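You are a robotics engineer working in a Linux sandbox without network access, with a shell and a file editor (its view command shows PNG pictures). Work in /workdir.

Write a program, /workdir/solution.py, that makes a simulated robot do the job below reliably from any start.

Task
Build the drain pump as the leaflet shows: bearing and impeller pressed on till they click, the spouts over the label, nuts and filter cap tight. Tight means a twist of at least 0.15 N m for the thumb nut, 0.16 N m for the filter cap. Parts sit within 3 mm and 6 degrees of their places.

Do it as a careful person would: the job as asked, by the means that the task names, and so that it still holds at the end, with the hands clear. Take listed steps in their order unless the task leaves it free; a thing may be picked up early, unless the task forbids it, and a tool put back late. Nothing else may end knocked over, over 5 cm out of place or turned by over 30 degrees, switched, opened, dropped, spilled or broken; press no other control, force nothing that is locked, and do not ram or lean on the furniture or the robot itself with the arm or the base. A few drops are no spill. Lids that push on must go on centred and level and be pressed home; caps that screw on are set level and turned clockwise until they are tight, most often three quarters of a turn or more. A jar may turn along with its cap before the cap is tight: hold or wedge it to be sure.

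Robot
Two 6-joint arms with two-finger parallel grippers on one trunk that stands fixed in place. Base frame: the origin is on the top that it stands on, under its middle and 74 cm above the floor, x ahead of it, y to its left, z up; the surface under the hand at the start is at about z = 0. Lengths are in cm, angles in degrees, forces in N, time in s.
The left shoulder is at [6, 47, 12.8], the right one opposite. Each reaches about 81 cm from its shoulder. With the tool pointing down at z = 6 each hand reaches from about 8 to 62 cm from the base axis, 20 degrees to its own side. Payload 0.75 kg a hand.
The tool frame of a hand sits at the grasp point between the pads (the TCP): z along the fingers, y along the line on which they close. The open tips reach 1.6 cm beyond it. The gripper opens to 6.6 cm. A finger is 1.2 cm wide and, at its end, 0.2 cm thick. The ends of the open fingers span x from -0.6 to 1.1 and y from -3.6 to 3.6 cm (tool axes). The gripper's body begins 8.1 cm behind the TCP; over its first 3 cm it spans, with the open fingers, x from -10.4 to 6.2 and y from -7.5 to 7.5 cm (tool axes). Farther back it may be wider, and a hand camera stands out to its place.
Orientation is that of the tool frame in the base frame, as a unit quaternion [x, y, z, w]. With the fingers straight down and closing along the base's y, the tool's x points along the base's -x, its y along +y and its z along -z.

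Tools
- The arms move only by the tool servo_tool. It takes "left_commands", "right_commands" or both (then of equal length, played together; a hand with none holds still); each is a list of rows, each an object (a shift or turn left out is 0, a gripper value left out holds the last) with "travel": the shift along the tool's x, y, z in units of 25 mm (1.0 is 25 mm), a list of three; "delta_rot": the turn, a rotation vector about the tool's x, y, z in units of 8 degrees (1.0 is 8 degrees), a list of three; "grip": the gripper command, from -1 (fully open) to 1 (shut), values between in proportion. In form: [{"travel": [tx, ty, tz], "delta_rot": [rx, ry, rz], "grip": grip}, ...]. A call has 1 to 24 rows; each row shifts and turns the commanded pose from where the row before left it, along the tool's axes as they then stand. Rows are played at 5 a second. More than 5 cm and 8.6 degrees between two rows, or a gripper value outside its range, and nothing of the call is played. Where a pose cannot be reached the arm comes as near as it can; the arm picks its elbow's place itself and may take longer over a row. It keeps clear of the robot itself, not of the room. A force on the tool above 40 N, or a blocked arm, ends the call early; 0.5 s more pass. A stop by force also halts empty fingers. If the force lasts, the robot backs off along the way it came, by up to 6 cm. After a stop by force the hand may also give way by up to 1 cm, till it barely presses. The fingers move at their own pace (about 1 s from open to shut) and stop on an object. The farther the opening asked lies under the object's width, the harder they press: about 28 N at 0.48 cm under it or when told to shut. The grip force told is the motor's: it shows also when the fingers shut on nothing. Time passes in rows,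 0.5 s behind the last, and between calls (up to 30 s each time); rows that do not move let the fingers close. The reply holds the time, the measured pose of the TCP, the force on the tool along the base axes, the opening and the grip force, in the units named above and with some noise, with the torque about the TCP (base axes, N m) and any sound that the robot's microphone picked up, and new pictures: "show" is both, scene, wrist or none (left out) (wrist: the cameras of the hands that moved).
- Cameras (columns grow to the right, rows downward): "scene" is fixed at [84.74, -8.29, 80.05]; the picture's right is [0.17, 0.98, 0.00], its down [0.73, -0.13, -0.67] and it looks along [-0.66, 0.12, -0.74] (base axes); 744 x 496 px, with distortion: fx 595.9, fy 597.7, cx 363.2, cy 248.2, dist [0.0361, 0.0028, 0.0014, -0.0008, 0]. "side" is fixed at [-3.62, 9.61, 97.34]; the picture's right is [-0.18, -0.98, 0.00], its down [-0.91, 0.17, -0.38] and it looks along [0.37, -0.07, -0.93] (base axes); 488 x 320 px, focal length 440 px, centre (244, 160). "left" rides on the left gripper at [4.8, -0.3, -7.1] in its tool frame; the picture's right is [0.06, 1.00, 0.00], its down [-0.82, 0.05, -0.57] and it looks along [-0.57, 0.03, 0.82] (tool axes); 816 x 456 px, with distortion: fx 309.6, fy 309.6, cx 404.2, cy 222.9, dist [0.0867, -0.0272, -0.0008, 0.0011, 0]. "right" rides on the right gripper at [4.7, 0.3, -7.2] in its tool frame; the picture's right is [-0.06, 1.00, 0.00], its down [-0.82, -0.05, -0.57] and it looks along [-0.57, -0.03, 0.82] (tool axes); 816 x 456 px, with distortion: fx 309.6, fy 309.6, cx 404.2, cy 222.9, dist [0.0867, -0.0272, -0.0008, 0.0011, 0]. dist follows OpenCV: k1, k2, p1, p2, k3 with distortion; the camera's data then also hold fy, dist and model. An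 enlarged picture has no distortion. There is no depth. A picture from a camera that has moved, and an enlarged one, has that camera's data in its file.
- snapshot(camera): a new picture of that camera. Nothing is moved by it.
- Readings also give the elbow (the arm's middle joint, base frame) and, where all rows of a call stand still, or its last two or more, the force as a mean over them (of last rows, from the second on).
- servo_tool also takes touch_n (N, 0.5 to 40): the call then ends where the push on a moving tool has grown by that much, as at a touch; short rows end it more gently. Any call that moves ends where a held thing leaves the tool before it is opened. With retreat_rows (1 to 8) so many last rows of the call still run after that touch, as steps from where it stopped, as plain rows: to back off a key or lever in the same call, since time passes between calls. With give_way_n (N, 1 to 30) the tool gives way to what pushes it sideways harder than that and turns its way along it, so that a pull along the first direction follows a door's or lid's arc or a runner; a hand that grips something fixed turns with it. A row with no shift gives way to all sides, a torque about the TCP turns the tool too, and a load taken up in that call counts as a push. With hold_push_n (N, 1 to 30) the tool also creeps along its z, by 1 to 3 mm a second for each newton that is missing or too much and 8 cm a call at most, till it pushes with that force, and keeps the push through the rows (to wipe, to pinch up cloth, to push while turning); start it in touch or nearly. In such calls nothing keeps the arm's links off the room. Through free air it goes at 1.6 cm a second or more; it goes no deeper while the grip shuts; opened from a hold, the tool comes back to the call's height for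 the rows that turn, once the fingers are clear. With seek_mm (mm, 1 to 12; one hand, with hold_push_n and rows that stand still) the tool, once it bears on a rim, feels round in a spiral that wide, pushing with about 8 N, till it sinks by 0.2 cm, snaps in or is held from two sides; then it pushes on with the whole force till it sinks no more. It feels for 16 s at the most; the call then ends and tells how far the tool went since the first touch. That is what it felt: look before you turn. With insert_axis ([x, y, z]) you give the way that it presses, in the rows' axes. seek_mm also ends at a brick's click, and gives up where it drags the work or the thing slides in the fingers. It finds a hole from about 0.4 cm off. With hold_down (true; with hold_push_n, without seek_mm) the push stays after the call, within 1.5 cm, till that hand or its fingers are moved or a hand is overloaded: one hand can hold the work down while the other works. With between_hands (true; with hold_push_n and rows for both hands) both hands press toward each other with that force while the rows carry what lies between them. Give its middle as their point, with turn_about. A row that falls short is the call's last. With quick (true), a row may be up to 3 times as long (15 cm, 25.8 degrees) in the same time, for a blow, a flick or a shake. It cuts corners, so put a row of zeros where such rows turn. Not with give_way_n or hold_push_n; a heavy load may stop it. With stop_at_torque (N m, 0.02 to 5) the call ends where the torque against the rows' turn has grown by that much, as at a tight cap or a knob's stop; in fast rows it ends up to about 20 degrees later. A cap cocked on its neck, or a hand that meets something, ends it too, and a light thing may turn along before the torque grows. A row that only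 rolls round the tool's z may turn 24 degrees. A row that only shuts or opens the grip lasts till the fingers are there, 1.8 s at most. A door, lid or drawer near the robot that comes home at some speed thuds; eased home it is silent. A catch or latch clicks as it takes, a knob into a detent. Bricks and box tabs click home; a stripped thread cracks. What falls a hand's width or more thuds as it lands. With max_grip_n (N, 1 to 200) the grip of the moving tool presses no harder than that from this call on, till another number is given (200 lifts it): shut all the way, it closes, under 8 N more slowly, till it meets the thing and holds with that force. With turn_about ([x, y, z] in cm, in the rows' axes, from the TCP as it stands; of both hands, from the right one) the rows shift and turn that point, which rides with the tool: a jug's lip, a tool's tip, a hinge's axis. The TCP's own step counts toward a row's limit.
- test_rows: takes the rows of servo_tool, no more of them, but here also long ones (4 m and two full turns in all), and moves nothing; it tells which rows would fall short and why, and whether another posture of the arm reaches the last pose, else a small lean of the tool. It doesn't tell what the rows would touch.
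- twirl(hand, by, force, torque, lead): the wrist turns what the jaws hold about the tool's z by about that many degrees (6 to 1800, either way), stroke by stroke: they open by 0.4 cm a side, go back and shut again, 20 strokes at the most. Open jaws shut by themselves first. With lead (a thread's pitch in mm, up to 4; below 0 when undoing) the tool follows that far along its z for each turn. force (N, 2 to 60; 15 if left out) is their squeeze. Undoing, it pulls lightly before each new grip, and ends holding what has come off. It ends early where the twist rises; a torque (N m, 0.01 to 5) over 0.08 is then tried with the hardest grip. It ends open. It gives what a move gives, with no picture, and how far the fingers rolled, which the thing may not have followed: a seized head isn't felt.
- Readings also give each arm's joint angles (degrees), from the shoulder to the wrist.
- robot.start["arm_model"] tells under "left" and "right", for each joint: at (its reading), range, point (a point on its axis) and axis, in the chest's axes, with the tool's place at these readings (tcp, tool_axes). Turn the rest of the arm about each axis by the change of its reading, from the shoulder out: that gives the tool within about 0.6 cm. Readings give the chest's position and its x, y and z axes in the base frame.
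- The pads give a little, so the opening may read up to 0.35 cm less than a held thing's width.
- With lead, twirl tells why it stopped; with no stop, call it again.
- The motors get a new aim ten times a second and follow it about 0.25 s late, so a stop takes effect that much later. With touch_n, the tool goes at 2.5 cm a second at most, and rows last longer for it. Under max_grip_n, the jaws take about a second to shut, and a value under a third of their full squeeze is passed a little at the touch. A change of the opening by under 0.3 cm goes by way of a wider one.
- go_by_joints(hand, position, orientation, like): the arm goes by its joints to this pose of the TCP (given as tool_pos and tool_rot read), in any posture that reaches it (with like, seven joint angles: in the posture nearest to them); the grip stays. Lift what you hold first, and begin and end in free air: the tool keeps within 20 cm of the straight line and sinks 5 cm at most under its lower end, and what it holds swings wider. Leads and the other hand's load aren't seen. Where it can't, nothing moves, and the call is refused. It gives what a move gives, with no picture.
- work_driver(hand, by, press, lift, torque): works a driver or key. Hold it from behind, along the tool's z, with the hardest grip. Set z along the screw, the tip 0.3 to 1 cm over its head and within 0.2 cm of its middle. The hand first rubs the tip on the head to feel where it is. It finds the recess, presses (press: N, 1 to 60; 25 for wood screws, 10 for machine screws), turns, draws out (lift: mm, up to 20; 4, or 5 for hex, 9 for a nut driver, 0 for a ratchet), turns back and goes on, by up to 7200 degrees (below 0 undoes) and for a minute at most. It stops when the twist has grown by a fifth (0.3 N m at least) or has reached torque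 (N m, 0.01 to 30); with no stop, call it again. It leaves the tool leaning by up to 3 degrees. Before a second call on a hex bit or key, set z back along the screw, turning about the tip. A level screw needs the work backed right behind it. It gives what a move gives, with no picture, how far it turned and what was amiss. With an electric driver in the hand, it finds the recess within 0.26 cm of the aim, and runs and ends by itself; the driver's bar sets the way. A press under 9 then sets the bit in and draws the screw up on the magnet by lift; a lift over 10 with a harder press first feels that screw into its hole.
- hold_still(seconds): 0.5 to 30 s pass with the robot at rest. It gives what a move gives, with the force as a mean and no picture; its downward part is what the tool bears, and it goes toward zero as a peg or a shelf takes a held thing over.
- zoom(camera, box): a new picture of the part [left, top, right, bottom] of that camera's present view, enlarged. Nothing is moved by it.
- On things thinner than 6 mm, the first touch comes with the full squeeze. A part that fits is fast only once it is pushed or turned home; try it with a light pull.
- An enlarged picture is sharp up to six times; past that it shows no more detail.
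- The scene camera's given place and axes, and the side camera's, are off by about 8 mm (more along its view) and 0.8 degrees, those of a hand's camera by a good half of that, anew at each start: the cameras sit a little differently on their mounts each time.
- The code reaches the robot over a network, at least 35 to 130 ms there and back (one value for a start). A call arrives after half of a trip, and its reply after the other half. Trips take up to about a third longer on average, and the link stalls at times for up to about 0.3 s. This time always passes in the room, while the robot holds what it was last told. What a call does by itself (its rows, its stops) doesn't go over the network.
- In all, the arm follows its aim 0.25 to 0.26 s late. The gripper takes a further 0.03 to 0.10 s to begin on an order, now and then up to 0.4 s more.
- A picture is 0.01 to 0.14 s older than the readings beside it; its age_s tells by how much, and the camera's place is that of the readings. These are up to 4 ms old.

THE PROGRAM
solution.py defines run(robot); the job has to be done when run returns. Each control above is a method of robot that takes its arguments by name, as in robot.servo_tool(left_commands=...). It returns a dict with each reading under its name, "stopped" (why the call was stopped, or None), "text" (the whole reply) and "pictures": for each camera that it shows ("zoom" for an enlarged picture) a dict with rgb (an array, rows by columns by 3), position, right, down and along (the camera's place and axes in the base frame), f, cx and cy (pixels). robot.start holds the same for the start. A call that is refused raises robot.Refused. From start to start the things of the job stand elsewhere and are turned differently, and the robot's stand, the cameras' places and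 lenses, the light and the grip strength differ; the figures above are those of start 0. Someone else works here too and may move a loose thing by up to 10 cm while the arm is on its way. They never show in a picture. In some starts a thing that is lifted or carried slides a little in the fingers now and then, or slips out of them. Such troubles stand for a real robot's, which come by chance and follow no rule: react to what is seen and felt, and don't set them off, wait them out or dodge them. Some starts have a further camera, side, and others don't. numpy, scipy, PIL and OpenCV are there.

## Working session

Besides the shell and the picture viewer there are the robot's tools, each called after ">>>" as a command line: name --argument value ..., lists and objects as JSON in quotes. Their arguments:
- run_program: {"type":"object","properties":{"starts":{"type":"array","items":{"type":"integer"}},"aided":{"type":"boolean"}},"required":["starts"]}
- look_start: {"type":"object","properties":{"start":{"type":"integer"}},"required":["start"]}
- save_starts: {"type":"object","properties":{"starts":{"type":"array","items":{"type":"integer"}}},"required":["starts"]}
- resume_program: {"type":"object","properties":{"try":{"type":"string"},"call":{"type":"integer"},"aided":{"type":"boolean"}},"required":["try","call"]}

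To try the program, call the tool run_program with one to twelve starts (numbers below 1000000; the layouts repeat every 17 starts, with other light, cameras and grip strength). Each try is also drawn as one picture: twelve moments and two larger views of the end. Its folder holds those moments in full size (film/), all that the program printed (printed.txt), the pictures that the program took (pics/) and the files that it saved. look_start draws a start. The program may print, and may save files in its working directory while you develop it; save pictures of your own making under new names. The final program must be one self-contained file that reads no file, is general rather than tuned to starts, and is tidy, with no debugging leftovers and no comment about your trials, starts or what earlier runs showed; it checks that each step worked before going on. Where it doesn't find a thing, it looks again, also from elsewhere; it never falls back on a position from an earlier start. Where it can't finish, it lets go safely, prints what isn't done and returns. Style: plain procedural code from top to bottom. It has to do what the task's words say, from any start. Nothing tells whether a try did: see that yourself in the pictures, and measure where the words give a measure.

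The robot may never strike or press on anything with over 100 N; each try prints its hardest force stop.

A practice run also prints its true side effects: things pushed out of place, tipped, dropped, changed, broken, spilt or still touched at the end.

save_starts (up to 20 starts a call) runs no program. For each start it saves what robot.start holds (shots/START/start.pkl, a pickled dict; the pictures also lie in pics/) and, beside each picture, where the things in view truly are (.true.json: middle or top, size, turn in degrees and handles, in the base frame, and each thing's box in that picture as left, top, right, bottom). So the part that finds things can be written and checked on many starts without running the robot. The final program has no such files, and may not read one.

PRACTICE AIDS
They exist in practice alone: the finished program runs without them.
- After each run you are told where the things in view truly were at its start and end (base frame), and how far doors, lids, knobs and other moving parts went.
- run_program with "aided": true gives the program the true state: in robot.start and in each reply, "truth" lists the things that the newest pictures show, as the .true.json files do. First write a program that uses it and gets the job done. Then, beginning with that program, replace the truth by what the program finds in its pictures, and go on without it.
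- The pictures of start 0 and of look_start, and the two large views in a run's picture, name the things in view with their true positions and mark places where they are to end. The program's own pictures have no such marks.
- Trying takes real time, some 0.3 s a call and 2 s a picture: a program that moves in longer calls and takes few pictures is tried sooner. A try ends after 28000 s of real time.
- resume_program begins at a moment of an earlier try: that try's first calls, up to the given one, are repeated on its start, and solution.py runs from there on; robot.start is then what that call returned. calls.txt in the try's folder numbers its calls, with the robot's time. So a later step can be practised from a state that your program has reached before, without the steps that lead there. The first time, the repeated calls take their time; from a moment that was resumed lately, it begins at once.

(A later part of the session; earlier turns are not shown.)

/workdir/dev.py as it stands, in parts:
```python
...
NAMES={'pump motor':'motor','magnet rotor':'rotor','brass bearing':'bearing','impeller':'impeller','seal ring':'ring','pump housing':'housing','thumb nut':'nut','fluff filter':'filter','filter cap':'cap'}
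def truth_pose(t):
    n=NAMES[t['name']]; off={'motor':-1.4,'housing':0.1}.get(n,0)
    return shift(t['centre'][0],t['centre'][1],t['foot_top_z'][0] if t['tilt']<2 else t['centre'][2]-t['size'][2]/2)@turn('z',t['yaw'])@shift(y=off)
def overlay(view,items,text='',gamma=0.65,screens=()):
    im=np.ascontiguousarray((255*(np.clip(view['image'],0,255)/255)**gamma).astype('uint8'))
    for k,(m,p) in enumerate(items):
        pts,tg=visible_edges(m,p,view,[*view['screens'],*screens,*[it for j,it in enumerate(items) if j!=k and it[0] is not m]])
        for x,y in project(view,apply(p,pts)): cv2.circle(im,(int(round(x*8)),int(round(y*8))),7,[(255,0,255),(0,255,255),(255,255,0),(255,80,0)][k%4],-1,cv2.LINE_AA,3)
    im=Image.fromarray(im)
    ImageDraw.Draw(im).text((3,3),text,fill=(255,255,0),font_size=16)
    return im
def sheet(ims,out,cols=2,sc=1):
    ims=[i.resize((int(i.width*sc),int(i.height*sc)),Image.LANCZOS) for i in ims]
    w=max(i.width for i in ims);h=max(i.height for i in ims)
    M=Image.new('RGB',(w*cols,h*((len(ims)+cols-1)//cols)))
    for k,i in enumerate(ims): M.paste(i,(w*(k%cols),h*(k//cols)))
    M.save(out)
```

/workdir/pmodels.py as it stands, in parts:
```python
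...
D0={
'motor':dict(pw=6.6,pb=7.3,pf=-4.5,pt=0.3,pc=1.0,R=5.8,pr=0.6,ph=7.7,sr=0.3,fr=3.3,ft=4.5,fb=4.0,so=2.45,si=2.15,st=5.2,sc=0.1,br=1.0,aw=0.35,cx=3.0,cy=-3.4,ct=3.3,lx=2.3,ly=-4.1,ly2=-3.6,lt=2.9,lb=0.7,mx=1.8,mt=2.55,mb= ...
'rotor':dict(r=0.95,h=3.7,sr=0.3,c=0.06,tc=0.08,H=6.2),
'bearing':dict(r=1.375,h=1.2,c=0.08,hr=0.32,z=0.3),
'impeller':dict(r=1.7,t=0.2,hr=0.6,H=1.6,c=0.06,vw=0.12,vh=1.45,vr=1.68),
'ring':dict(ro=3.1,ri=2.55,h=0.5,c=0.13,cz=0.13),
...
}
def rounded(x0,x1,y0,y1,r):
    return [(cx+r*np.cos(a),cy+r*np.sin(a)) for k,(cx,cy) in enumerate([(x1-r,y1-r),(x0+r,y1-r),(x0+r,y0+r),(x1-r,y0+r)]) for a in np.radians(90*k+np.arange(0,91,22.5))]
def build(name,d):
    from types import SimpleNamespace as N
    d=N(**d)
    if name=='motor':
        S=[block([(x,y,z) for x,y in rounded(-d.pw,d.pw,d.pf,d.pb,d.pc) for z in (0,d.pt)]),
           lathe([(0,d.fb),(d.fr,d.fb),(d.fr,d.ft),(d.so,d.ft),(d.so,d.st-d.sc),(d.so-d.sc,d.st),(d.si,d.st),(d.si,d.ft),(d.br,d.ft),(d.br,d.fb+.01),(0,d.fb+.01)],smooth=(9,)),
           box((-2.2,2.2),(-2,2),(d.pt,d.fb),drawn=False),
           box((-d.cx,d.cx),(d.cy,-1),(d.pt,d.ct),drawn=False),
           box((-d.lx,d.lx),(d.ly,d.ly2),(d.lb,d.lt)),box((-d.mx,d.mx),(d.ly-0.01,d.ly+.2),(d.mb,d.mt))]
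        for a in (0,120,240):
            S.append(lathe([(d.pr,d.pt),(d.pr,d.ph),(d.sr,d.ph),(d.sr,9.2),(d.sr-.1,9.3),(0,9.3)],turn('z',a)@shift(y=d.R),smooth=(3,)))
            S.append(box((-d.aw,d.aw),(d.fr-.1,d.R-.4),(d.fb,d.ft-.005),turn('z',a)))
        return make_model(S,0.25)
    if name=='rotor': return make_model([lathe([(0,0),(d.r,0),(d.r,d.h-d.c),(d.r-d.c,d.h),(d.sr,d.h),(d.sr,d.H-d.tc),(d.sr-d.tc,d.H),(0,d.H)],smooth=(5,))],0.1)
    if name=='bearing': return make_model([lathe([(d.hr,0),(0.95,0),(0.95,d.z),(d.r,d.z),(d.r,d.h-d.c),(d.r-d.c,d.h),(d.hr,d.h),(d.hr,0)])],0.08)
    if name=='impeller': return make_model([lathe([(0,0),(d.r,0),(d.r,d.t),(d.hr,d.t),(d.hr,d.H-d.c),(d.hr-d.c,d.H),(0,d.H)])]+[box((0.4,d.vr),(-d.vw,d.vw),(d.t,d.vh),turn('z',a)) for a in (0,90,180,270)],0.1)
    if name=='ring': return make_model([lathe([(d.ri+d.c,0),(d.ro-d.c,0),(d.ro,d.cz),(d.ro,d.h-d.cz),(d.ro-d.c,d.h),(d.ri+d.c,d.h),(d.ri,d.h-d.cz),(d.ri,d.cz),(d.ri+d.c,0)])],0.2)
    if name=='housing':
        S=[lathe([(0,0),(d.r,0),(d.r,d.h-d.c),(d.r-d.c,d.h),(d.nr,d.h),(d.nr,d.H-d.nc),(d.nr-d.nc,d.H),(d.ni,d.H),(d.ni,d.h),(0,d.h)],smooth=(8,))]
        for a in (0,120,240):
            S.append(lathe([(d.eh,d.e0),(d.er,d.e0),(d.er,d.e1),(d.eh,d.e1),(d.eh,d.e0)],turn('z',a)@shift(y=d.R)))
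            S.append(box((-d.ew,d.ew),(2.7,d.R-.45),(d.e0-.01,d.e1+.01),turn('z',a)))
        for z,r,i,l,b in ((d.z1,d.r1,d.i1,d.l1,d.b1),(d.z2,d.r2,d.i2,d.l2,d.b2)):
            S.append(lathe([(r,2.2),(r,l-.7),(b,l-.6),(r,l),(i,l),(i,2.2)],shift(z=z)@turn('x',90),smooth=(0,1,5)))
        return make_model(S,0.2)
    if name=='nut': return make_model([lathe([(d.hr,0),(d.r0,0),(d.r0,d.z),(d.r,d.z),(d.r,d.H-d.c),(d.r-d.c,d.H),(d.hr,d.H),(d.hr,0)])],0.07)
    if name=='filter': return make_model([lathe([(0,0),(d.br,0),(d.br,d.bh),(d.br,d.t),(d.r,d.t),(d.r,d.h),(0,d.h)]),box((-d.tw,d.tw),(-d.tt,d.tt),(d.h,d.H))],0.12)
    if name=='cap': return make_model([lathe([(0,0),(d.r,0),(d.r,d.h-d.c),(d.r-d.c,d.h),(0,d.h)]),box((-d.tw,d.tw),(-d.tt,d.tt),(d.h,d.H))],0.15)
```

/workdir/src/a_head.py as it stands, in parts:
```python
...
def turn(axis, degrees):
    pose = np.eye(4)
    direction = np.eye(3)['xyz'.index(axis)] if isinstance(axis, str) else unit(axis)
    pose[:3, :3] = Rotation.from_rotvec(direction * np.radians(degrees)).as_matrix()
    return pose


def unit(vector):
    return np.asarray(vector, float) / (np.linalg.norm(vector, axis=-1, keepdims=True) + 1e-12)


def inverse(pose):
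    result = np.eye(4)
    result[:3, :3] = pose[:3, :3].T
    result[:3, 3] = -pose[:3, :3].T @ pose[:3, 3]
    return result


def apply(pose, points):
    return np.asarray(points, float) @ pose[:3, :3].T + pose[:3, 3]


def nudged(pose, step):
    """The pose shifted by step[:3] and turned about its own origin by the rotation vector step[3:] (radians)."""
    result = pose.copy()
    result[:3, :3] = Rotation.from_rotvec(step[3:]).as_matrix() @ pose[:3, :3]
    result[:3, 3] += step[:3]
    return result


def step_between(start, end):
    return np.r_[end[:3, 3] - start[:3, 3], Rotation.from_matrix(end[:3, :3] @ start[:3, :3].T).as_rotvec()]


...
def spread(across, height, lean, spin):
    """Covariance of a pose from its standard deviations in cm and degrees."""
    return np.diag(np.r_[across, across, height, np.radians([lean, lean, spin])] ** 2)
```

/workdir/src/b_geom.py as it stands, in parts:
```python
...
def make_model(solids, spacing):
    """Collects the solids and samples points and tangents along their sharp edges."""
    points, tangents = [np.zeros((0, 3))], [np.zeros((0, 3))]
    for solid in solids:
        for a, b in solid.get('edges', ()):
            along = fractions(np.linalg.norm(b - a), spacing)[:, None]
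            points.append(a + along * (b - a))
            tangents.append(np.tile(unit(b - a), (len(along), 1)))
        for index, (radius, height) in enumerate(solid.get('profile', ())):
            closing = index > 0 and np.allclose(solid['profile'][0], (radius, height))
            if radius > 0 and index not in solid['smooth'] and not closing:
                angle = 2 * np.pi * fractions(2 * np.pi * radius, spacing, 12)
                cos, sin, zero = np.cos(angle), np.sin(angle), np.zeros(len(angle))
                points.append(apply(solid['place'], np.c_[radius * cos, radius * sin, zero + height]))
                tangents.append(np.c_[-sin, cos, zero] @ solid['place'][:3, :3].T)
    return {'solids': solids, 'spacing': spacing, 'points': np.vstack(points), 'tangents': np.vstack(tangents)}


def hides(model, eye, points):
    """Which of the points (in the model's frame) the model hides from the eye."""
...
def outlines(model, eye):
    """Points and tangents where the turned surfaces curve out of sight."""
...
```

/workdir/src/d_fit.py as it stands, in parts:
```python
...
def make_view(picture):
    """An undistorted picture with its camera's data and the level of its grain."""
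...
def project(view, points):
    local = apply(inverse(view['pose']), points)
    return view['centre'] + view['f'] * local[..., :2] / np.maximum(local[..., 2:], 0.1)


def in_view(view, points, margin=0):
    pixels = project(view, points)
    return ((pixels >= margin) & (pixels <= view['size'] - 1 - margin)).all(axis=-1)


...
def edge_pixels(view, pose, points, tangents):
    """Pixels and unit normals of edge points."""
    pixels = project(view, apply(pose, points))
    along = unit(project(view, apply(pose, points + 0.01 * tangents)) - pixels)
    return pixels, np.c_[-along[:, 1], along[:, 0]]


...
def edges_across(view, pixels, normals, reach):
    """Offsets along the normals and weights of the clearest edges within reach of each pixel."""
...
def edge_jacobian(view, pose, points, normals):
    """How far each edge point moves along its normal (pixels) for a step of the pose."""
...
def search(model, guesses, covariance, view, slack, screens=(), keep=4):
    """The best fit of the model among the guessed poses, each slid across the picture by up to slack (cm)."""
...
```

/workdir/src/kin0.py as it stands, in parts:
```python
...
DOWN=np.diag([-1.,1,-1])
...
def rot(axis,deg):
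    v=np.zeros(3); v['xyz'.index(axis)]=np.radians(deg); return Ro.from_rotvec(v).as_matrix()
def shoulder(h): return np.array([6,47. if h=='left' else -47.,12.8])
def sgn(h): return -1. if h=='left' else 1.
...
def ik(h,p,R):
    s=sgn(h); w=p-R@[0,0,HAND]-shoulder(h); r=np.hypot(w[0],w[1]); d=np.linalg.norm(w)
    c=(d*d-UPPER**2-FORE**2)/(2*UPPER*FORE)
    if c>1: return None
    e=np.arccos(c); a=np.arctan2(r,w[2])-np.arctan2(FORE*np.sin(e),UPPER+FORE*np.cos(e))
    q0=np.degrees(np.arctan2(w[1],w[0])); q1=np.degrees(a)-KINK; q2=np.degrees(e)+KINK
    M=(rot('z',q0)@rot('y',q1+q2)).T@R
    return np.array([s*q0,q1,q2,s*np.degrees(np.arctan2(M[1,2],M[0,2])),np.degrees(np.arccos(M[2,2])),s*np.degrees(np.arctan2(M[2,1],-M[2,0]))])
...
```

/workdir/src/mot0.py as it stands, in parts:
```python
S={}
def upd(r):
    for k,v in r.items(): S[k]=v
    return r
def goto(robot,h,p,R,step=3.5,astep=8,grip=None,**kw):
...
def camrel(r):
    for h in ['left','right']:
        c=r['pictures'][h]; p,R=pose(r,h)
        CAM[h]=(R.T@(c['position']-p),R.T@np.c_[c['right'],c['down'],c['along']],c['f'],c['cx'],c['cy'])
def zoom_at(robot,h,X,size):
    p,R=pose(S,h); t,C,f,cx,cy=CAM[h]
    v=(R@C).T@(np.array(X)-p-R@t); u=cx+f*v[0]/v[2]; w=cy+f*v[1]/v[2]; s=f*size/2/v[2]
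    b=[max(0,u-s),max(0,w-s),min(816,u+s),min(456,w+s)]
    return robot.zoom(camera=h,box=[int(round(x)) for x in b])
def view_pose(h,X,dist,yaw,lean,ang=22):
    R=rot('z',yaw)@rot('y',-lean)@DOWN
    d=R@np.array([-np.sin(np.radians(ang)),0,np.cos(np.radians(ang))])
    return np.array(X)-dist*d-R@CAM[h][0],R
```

View /workdir/pics/m.png

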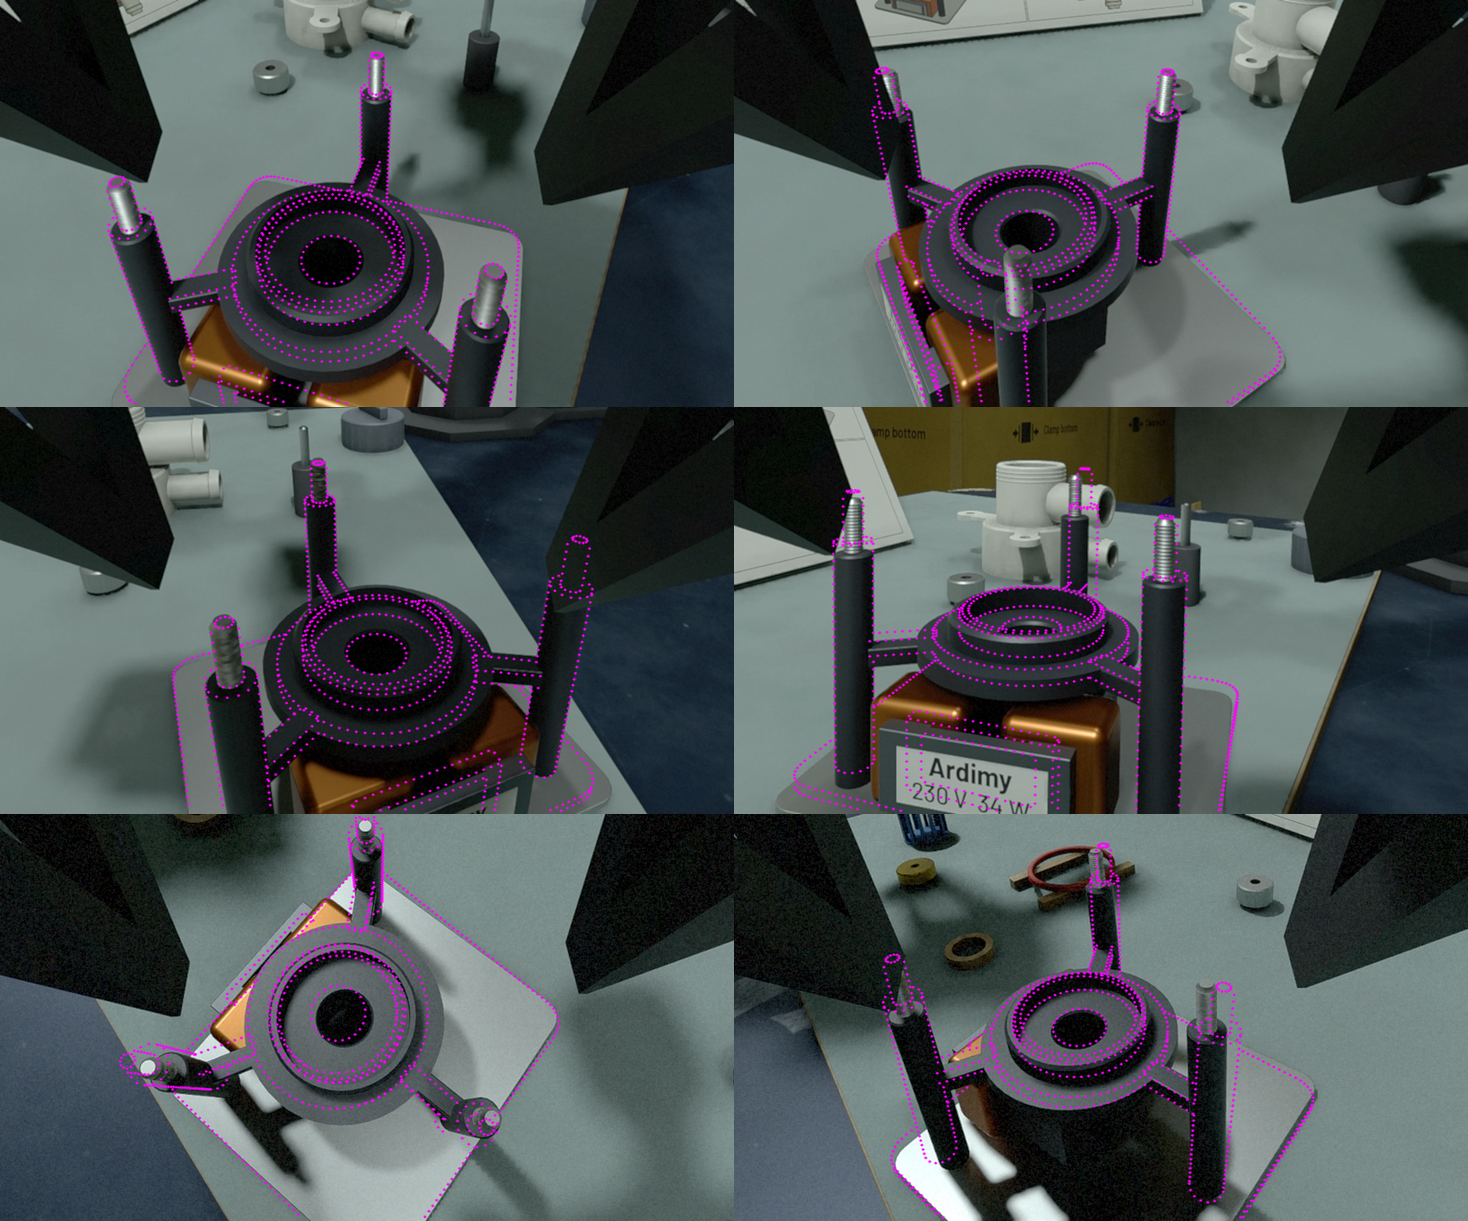

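```bash
cd /workdir; cat > dimfit.py <<'EOF'
exec(open('dev.py').read())
_fr=fractions; TAPE=[]; MODE=[None]
def fractions(length,spacing,least=1):
    if MODE[0]=='play':
        MODE[1]+=1
        return TAPE[MODE[1]-1] if MODE[1]<=len(TAPE) else _fr(length,spacing,least)
    f=_fr(length,spacing,least)
    if MODE[0]=='rec': TAPE.append(f)
    return f
def allpts(m,eye):
    o=outlines(m,eye); return np.vstack([m['points'],o[0]]),np.vstack([m['tangents'],o[1]])
def joint(n,d,free,views,poses,reaches,sd=0.3,priors=None,pcov=None):
    d=dict(d); d0=dict(d)
    for reach in reaches:
        K=len(free); data=[]
        for v,p in zip(views,poses):
            eye=apply(inverse(p),v['pose'][:3,3])
            TAPE.clear(); MODE[:]=['rec']; m=build(n,d); P,T=allpts(m,eye)
            keep=in_view(v,apply(p,P),3)&~hides(m,eye,P)&(np.abs((unit(eye-P)*T).sum(1))<.97)
            for sm,sp in v['screens']: keep&=~hides(sm,apply(inverse(sp),v['pose'][:3,3]),apply(inverse(sp)@p,P))
            px,nr=edge_pixels(v,p,P[keep],T[keep]); Jd=np.zeros((len(px),K))
            for k,key in enumerate(free):
                MODE[:]=['play',0]; Q,_=allpts(build(n,{**d,key:d[key]+1e-3}),eye)
                if len(Q)==len(P):
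                    dd=((project(v,apply(p,Q[keep]))-px)*nr).sum(1)/1e-3
                    dd[np.linalg.norm(Q-P,axis=1)[keep]>0.01]=0; Jd[:,k]=dd
            MODE[:]=[None]
            data.append((edge_jacobian(v,p,P[keep],nr),Jd,*edges_across(v,px,nr,reach)))
        N=6*len(views)+K; x=np.zeros(N)
        for sigma in np.geomspace(reach/2.2,max(reach/8,.7),12):
            H=np.zeros((N,N)); g=np.zeros(N); sc=[]
            for i,(Jp,Jd,pl,w) in enumerate(data):
                idx=np.r_[6*i:6*i+6,N-K:N]; J=np.c_[Jp,Jd]
                pull=w*np.exp(-.5*((pl-(J@x[idx])[:,None])/sigma)**2); tot=pull.sum(1); tr=tot/(tot+.15)/sigma**2*.2
                H[np.ix_(idx,idx)]+=J.T@(J*tr[:,None]); g[idx]+=J.T@(tr*(pull*pl).sum(1)/(tot+1e-9))
                sc.append((w*np.exp(-.5*((pl-(J@x[idx])[:,None])/1.2)**2)).max(1).mean())
                W=np.linalg.inv(spread(1,1,3,3) if pcov is None else pcov); H[6*i:6*i+6,6*i:6*i+6]+=W
                if priors: g[6*i:6*i+6]-=W@step_between(priors[i],poses[i])
            H[np.arange(N-K,N),np.arange(N-K,N)]+=1/sd**2; g[N-K:]-=np.array([d[k]-d0[k] for k in free])/sd**2
            x=np.linalg.solve(H,g)
        poses=[nudged(p,x[6*i:6*i+6]) for i,p in enumerate(poses)]
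        for k,key in enumerate(free): d[key]+=x[N-K+k]
    print(n,np.array(sc),'dict('+','.join(f'{k}={d[k]:.3f}' for k in d)+')')
    return d,poses
EOF
sed -i 's/rounded(-d.pw,d.pw,d.pf,d.pb,d.pc)/rounded(-d.pw,d.pw,d.pb-11.8,d.pb,d.pc)/' pmodels.py
cat > t2.py <<'EOF'
exec(open('dimfit.py').read())
T={t['name']:t for t in json.load(open('shots/7/pics/000_scene.true.json'))['things']}
V=[make_view(z['pictures']['zoom']) for s in (7,24) for name,h,S,z in pickle.load(open(f'runs/004_start{s}/log.pkl','rb')) if name=='pump motor']
n='motor'; d={**D0[n],**dict(fr=3.6,so=2.6,si=2.35,br=1.03,R=5.6,pb=7.0,lb=.3,lt=2.6,mt=2.2,mb=.7,ly=-4.3)}; p=truth_pose(T['pump motor'])
free=[k for k in d if k not in('pw','pf','cx','cy','ct')]
for it in range(3):
    m=build(n,d)
    P=[search(m,[p@turn('z',a) for a in (-3,0,3)],spread(2,1,4,4),v,3)['pose'] for v in V]
    d,P=joint(n,d,free,V,P,[20,10,5] if it==0 else [8,4])
pickle.dump((d,P),open('motor_fit.pkl','wb'))
m=build(n,d)
sheet([overlay(V[i],[(m,P[i])]).rotate(180) for i in (0,3,4,7)],'pics/m.png',2,1)
EOF
time python3 t2.py
```

```text
motor [0.72 0.66 0.6  0.68 0.75 0.66 0.74 0.66 0.74 0.68 0.63 0.67 0.77 0.68 0.75 0.71] dict(pw=6.600,pb=7.011,pf=-4.500,pt=0.245,pc=0.774,R=5.627,pr=0.589,ph=7.611,sr=0.293,fr=3.715,ft=4.564,fb=4.561,so=2.713,si=2.592,st=5.379,sc=0.122,br=1.070,aw=0.385,cx=3.000,cy=-3.400,ct=3.300,lx=2.612,ly=-4.791,ly2=-4.059,lt=2.802,lb=0.132,mx=2.198,mt=2.794,mb=0.830)
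motor [0.72 0.65 0.6  0.68 0.75 0.66 0.74 0.65 0.75 0.66 0.63 0.68 0.77 0.68 0.75 0.7 ] dict(pw=6.600,pb=7.012,pf=-4.500,pt=0.243,pc=0.770,R=5.627,pr=0.589,ph=7.617,sr=0.293,fr=3.714,ft=4.564,fb=4.560,so=2.714,si=2.592,st=5.381,sc=0.123,br=1.071,aw=0.386,cx=3.000,cy=-3.400,ct=3.300,lx=2.774,ly=-4.777,ly2=-4.052,lt=2.790,lb=0.132,mx=2.209,mt=2.787,mb=0.807)
motor [0.72 0.65 0.6  0.68 0.75 0.66 0.74 0.65 0.75 0.66 0.63 0.68 0.78 0.68 0.75 0.7 ] dict(pw=6.600,pb=7.010,pf=-4.500,pt=0.245,pc=0.773,R=5.626,pr=0.589,ph=7.617,sr=0.293,fr=3.714,ft=4.565,fb=4.561,so=2.713,si=2.592,st=5.382,sc=0.123,br=1.070,aw=0.386,cx=3.000,cy=-3.400,ct=3.300,lx=2.775,ly=-4.782,ly2=-4.052,lt=2.794,lb=0.132,mx=2.206,mt=2.792,mb=0.817)
real	0m52.203s
user	0m51.938s
sys	0m0.390s
```

View /workdir/pics/m.png

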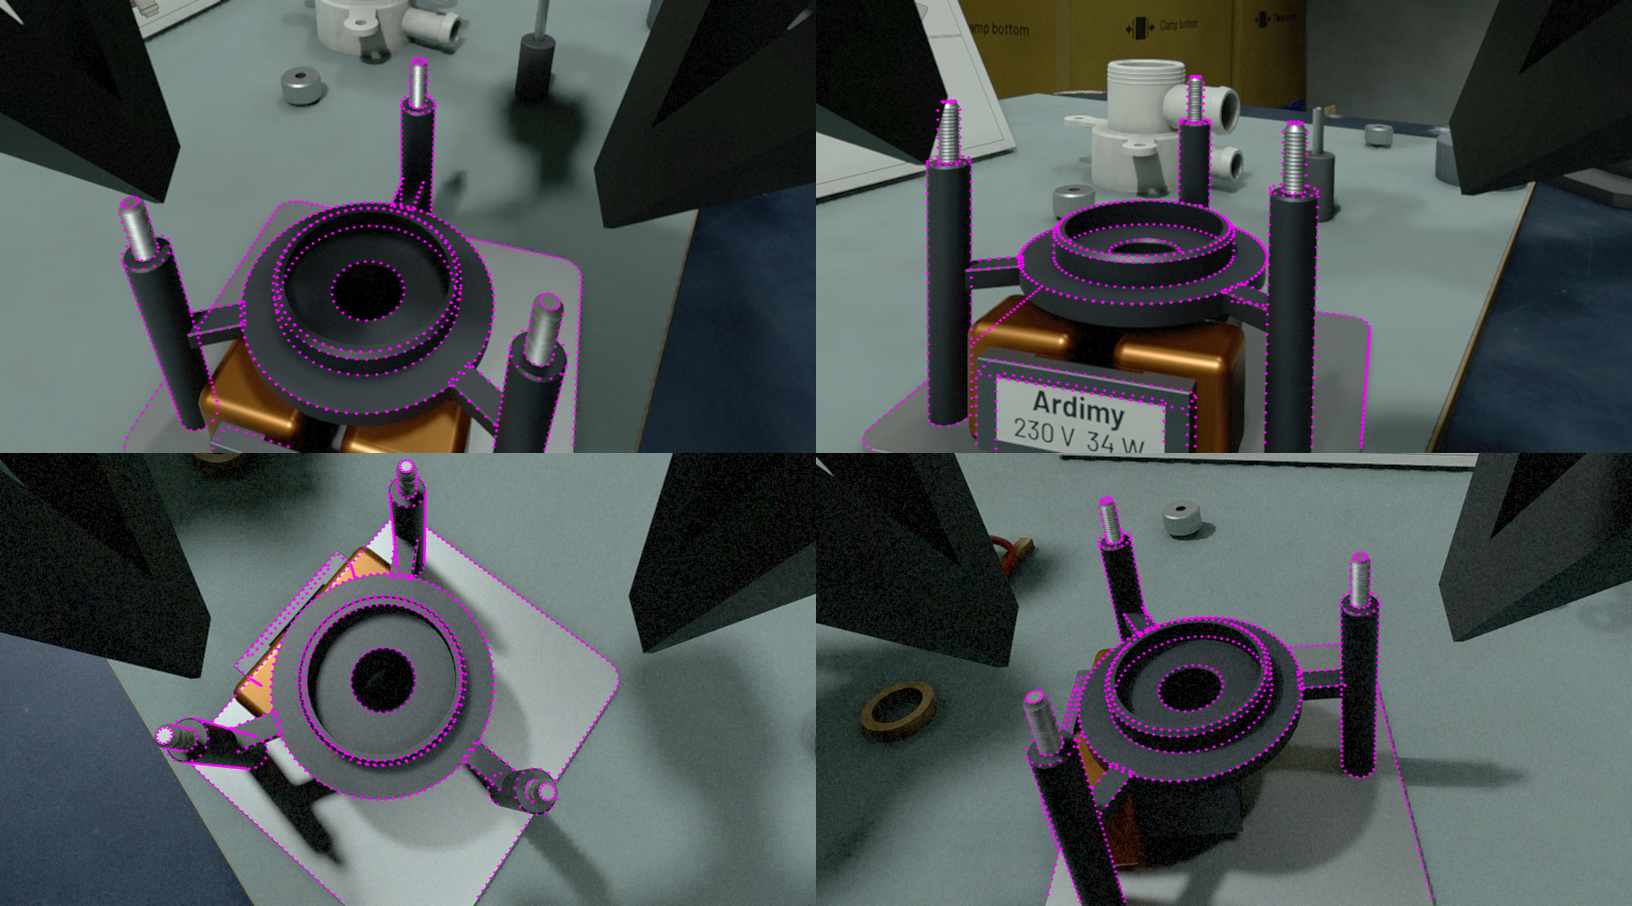

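```bash
cd /workdir; python3 - <<'EOF'
s=open('pmodels.py').read()
s=s.replace("rounded(-d.pw,d.pw,d.pb-11.8,d.pb,d.pc)","rounded(-d.pw,d.pw,d.pf,d.pb,d.pc)").replace("(d.sr,9.2),(d.sr-.1,9.3),(0,9.3)","(d.sr,d.H-.1),(d.sr-.1,d.H),(0,d.H)").replace("(d.fb,d.ft-.005),turn","(d.ab,d.ft-.005),turn")
s=s.replace("def rounded","D0['motor']=dict(pw=6.57,pb=6.98,pf=-4.77,pt=0.245,pc=0.8,R=5.6,pr=0.59,ph=7.58,H=9.26,sr=0.293,fr=3.7,ft=4.55,fb=3.8,ab=3.95,so=2.7,si=2.38,st=5.35,sc=0.12,br=1.065,aw=0.386,cx=3.1,cy=-4.0,ct=3.400,lx=2.45,ly=-4.76,ly2=-4.05,lt=2.78,lb=0.25,mx=1.9,mt=2.35,mb=0.7)\ndef rounded")
open('pmodels.py','w').write(s)
EOF
sed -i "s/'motor':-1.4/'motor':-1.1/" dev.py
cat > t2.py <<'EOF'
exec(open('dimfit.py').read())
T={t['name']:t for t in json.load(open('shots/7/pics/000_scene.true.json'))['things']}
T['thumb nut']['centre']=[36.1,-15,1.7]
LL=[e for s in (7,24) for e in pickle.load(open(f'runs/004_start{s}/log.pkl','rb'))]
ims=[]
FIX={'motor':('R','cx','cy','ct','lb'),'rotor':('H',),'bearing':('r','z'),'impeller':('r',),'ring':('ro',),'housing':('R',),'nut':('r',),'filter':('r',),'cap':('r',)}
D0['housing'].update(R=5.6,er=0.95,r=3.5,nr=2.45,ni=2.05,h=3.2,e0=2.65,e1=3.05)
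for N,n in NAMES.items():
    if sys.argv[1:] and n not in sys.argv[1:]: continue
    V=[make_view(z['pictures']['zoom']) for name,h,S,z in LL if name==N]
    d=D0[n]; p=truth_pose(T[N]); free=[k for k in d if k not in FIX[n]]
    for it in range(2):
        m=build(n,d)
        P=[search(m,[p@turn('z',a) for a in (-3,0,3)],spread(2,1,3,4),v,3)['pose'] for v in V]
        d,P=joint(n,d,free,V,P,[14,8,5] if it==0 and n!='motor' else [6,4],sd=0.1)
    m=build(n,d)
    if n!='motor': ims+=[overlay(V[i],[(m,P[i])]).rotate(180).crop((140,0,680,453)) for i in ((0,1) if n!='housing' else (0,3))]
sheet(ims,'pics/m.png',4,0.85)
EOF
time python3 t2.py
```

```text
motor [0.77 0.71 0.62 0.71 0.79 0.7  0.73 0.7  0.78 0.73 0.64 0.71 0.82 0.73 0.76 0.76] dict(pw=6.570,pb=6.974,pf=-4.780,pt=0.066,pc=0.768,R=5.600,pr=0.586,ph=7.413,H=9.084,sr=0.293,fr=3.696,ft=4.373,fb=3.777,ab=3.798,so=2.700,si=2.389,st=5.181,sc=0.122,br=1.066,aw=0.384,cx=3.100,cy=-4.000,ct=3.400,lx=2.442,ly=-4.768,ly2=-4.025,lt=2.611,lb=0.250,mx=2.026,mt=2.329,mb=0.645)
motor [0.78 0.7  0.62 0.71 0.79 0.7  0.73 0.7  0.79 0.72 0.64 0.71 0.82 0.73 0.76 0.76] dict(pw=6.573,pb=6.976,pf=-4.787,pt=0.031,pc=0.769,R=5.600,pr=0.586,ph=7.380,H=9.053,sr=0.292,fr=3.697,ft=4.342,fb=3.747,ab=3.766,so=2.700,si=2.389,st=5.150,sc=0.121,br=1.066,aw=0.384,cx=3.100,cy=-4.000,ct=3.400,lx=2.600,ly=-4.781,ly2=-4.038,lt=2.592,lb=0.250,mx=2.153,mt=2.313,mb=0.638)
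rotor [0.86 0.84 0.89 0.87] dict(r=0.942,h=3.534,sr=0.297,c=-0.000,tc=0.090,H=6.200)
rotor [0.86 0.85 0.89 0.87] dict(r=0.942,h=3.533,sr=0.297,c=-0.000,tc=0.090,H=6.200)
bearing [0.95 0.8  0.96 0.82] dict(r=1.375,h=1.129,c=0.080,hr=0.327,z=0.300)
bearing [0.95 0.8  0.96 0.82] dict(r=1.375,h=1.128,c=0.080,hr=0.327,z=0.300)
impeller [0.83 0.63 0.84 0.66] dict(r=1.700,t=0.255,hr=0.602,H=1.539,c=0.000,vw=0.113,vh=1.480,vr=1.693)
impeller [0.83 0.62 0.84 0.66] dict(r=1.700,t=0.256,hr=0.602,H=1.541,c=0.000,vw=0.113,vh=1.482,vr=1.694)
ring [0.43 0.56 0.72 0.8 ] dict(ro=3.100,ri=2.762,h=0.378,c=0.000,cz=0.002)
ring [0.52 0.82 0.83 0.55] dict(ro=3.100,ri=2.751,h=0.363,c=0.000,cz=0.000)
housing [0.8  0.78 0.74 0.68 0.82 0.79 0.76 0.72] dict(r=3.503,h=3.247,c=0.001,nr=2.497,ni=1.977,H=7.505,nc=-0.003,R=5.600,er=1.006,eh=0.354,e0=3.011,e1=3.382,ew=0.788,z1=5.002,r1=1.401,i1=1.190,l1=6.200,z2=1.702,r2=1.003,i2=0.787,l2=6.758,b1=1.521,b2=1.124)
housing [0.8  0.78 0.74 0.69 0.82 0.79 0.4  0.72] dict(r=3.501,h=3.265,c=-0.000,nr=2.496,ni=1.977,H=7.524,nc=-0.002,R=5.600,er=1.006,eh=0.354,e0=3.029,e1=3.401,ew=0.787,z1=5.027,r1=1.399,i1=1.189,l1=6.199,z2=1.729,r2=1.004,i2=0.784,l2=6.760,b1=1.524,b2=1.122)
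nut [0.78 0.75 0.81 0.8 ] dict(r=1.070,H=1.516,c=0.079,hr=0.321,z=0.348,r0=0.689)
nut [0.79 0.75 0.81 0.8 ] dict(r=1.070,H=1.493,c=0.079,hr=0.321,z=0.325,r0=0.713)
filter [0.87 0.65 0.82 0.65] dict(r=1.900,h=3.842,t=3.487,H=5.220,tw=1.089,tt=0.218,br=1.754,bh=0.307)
filter [0.87 0.64 0.83 0.65] dict(r=1.900,h=3.845,t=3.489,H=5.223,tw=1.090,tt=0.218,br=1.754,bh=0.310)
cap [0.8  0.73 0.85 0.78] dict(r=2.850,h=2.658,c=0.121,H=3.714,tw=2.080,tt=0.380)
cap [0.8  0.73 0.85 0.78] dict(r=2.850,h=2.650,c=0.121,H=3.705,tw=2.079,tt=0.380)
real	0m42.479s
user	0m42.013s
sys	0m0.460s
```

View /workdir/pics/m.png

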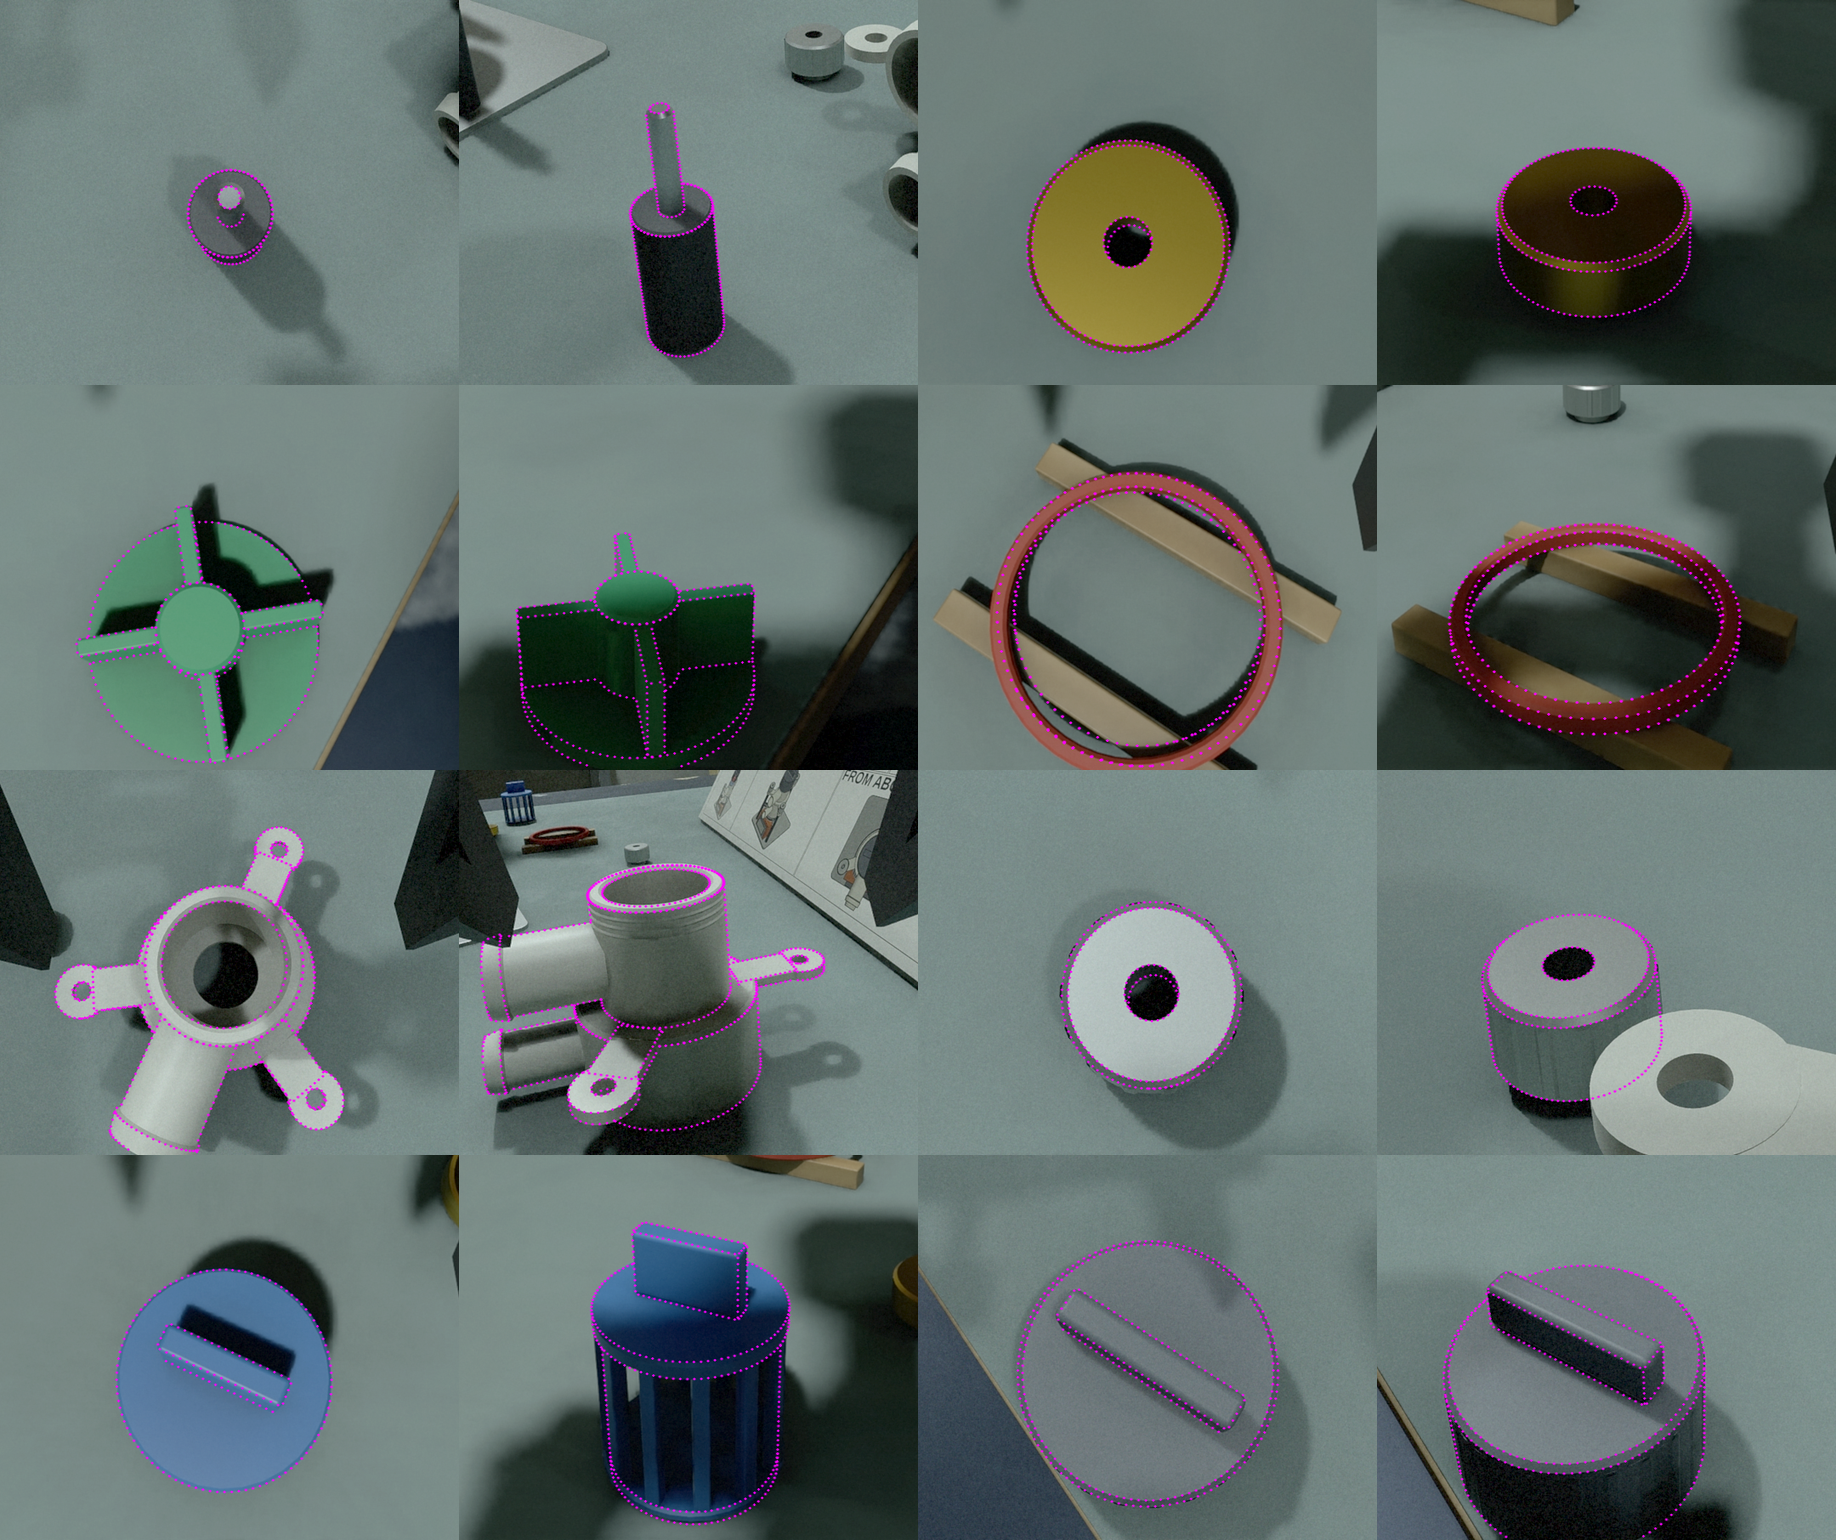

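```bash
cd /workdir; cat > exp/cal1.py <<'EOF'
def run(robot):
    upd(robot.start); camrel(robot.start)
    T={t['name']:t for t in robot.start['truth']}
    log=[]; rng=np.random.default_rng(1)
    def st(): return {k:v for k,v in S.items() if k!='pictures'}
    def look(h,name,dist,yaw,lean,size,ang=22):
        X=T[name]['centre']; p,R=view_pose(h,X,dist,yaw,lean,ang)
        q=ik(h,p,R)
        if q is None or q[2]<25 or q[4]>122 or q[4]<25 or p[2]<12.5 or p[0]>44 or abs(q[5])>165: return False
        goto(robot,h,p,R)
        upd(robot.hold_still(seconds=0.5))
        z=zoom_at(robot,h,X,size); log.append((name,h,st(),z)); return True
    upd(robot.go_by_joints(hand='right',position=[24,-36,24.],orientation=[0,1,0,0]))
    for h in ['left','right']:
        s=sgn(h)
        goto(robot,h,[36,-32*s,13],rot('y',25)@DOWN)
        for g in [-1,-0.3,0.3,0.8,1]:
            r=upd(robot.servo_tool(**{h+'_commands':[{'grip':g},{},{}]},show='wrist')); log.append(('fingers',h,st(),r))
            z=robot.zoom(camera=h,box=[254,100,554,268]); log.append(('fingerz',h,st(),z))
        upd(robot.servo_tool(**{h+'_commands':[{'grip':-1}]}))
        for name,count,size in [('pump motor',14,16)]+([('pump housing',6,15),('filter cap',3,9)] if h=='right' else [('fluff filter',4,9),('brass bearing',4,6)]):
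            d=np.array(T[name]['centre'])-shoulder(h); az=np.degrees(np.arctan2(d[1],d[0])); n=0
            for i in range(300):
                n+=look(h,name,rng.uniform(16,24),az+rng.uniform(-110,110) if i%2 else az+rng.uniform(-40,40),rng.uniform(-20,25),size)
                if n>=count: break
        goto(robot,h,[24,-36*s,24],DOWN)
    pickle.dump((robot.start,log),open('log.pkl','wb'))
EOF
cat src/kin0.py src/mot0.py exp/cal1.py > solution.py
```

```text
(no output)
```

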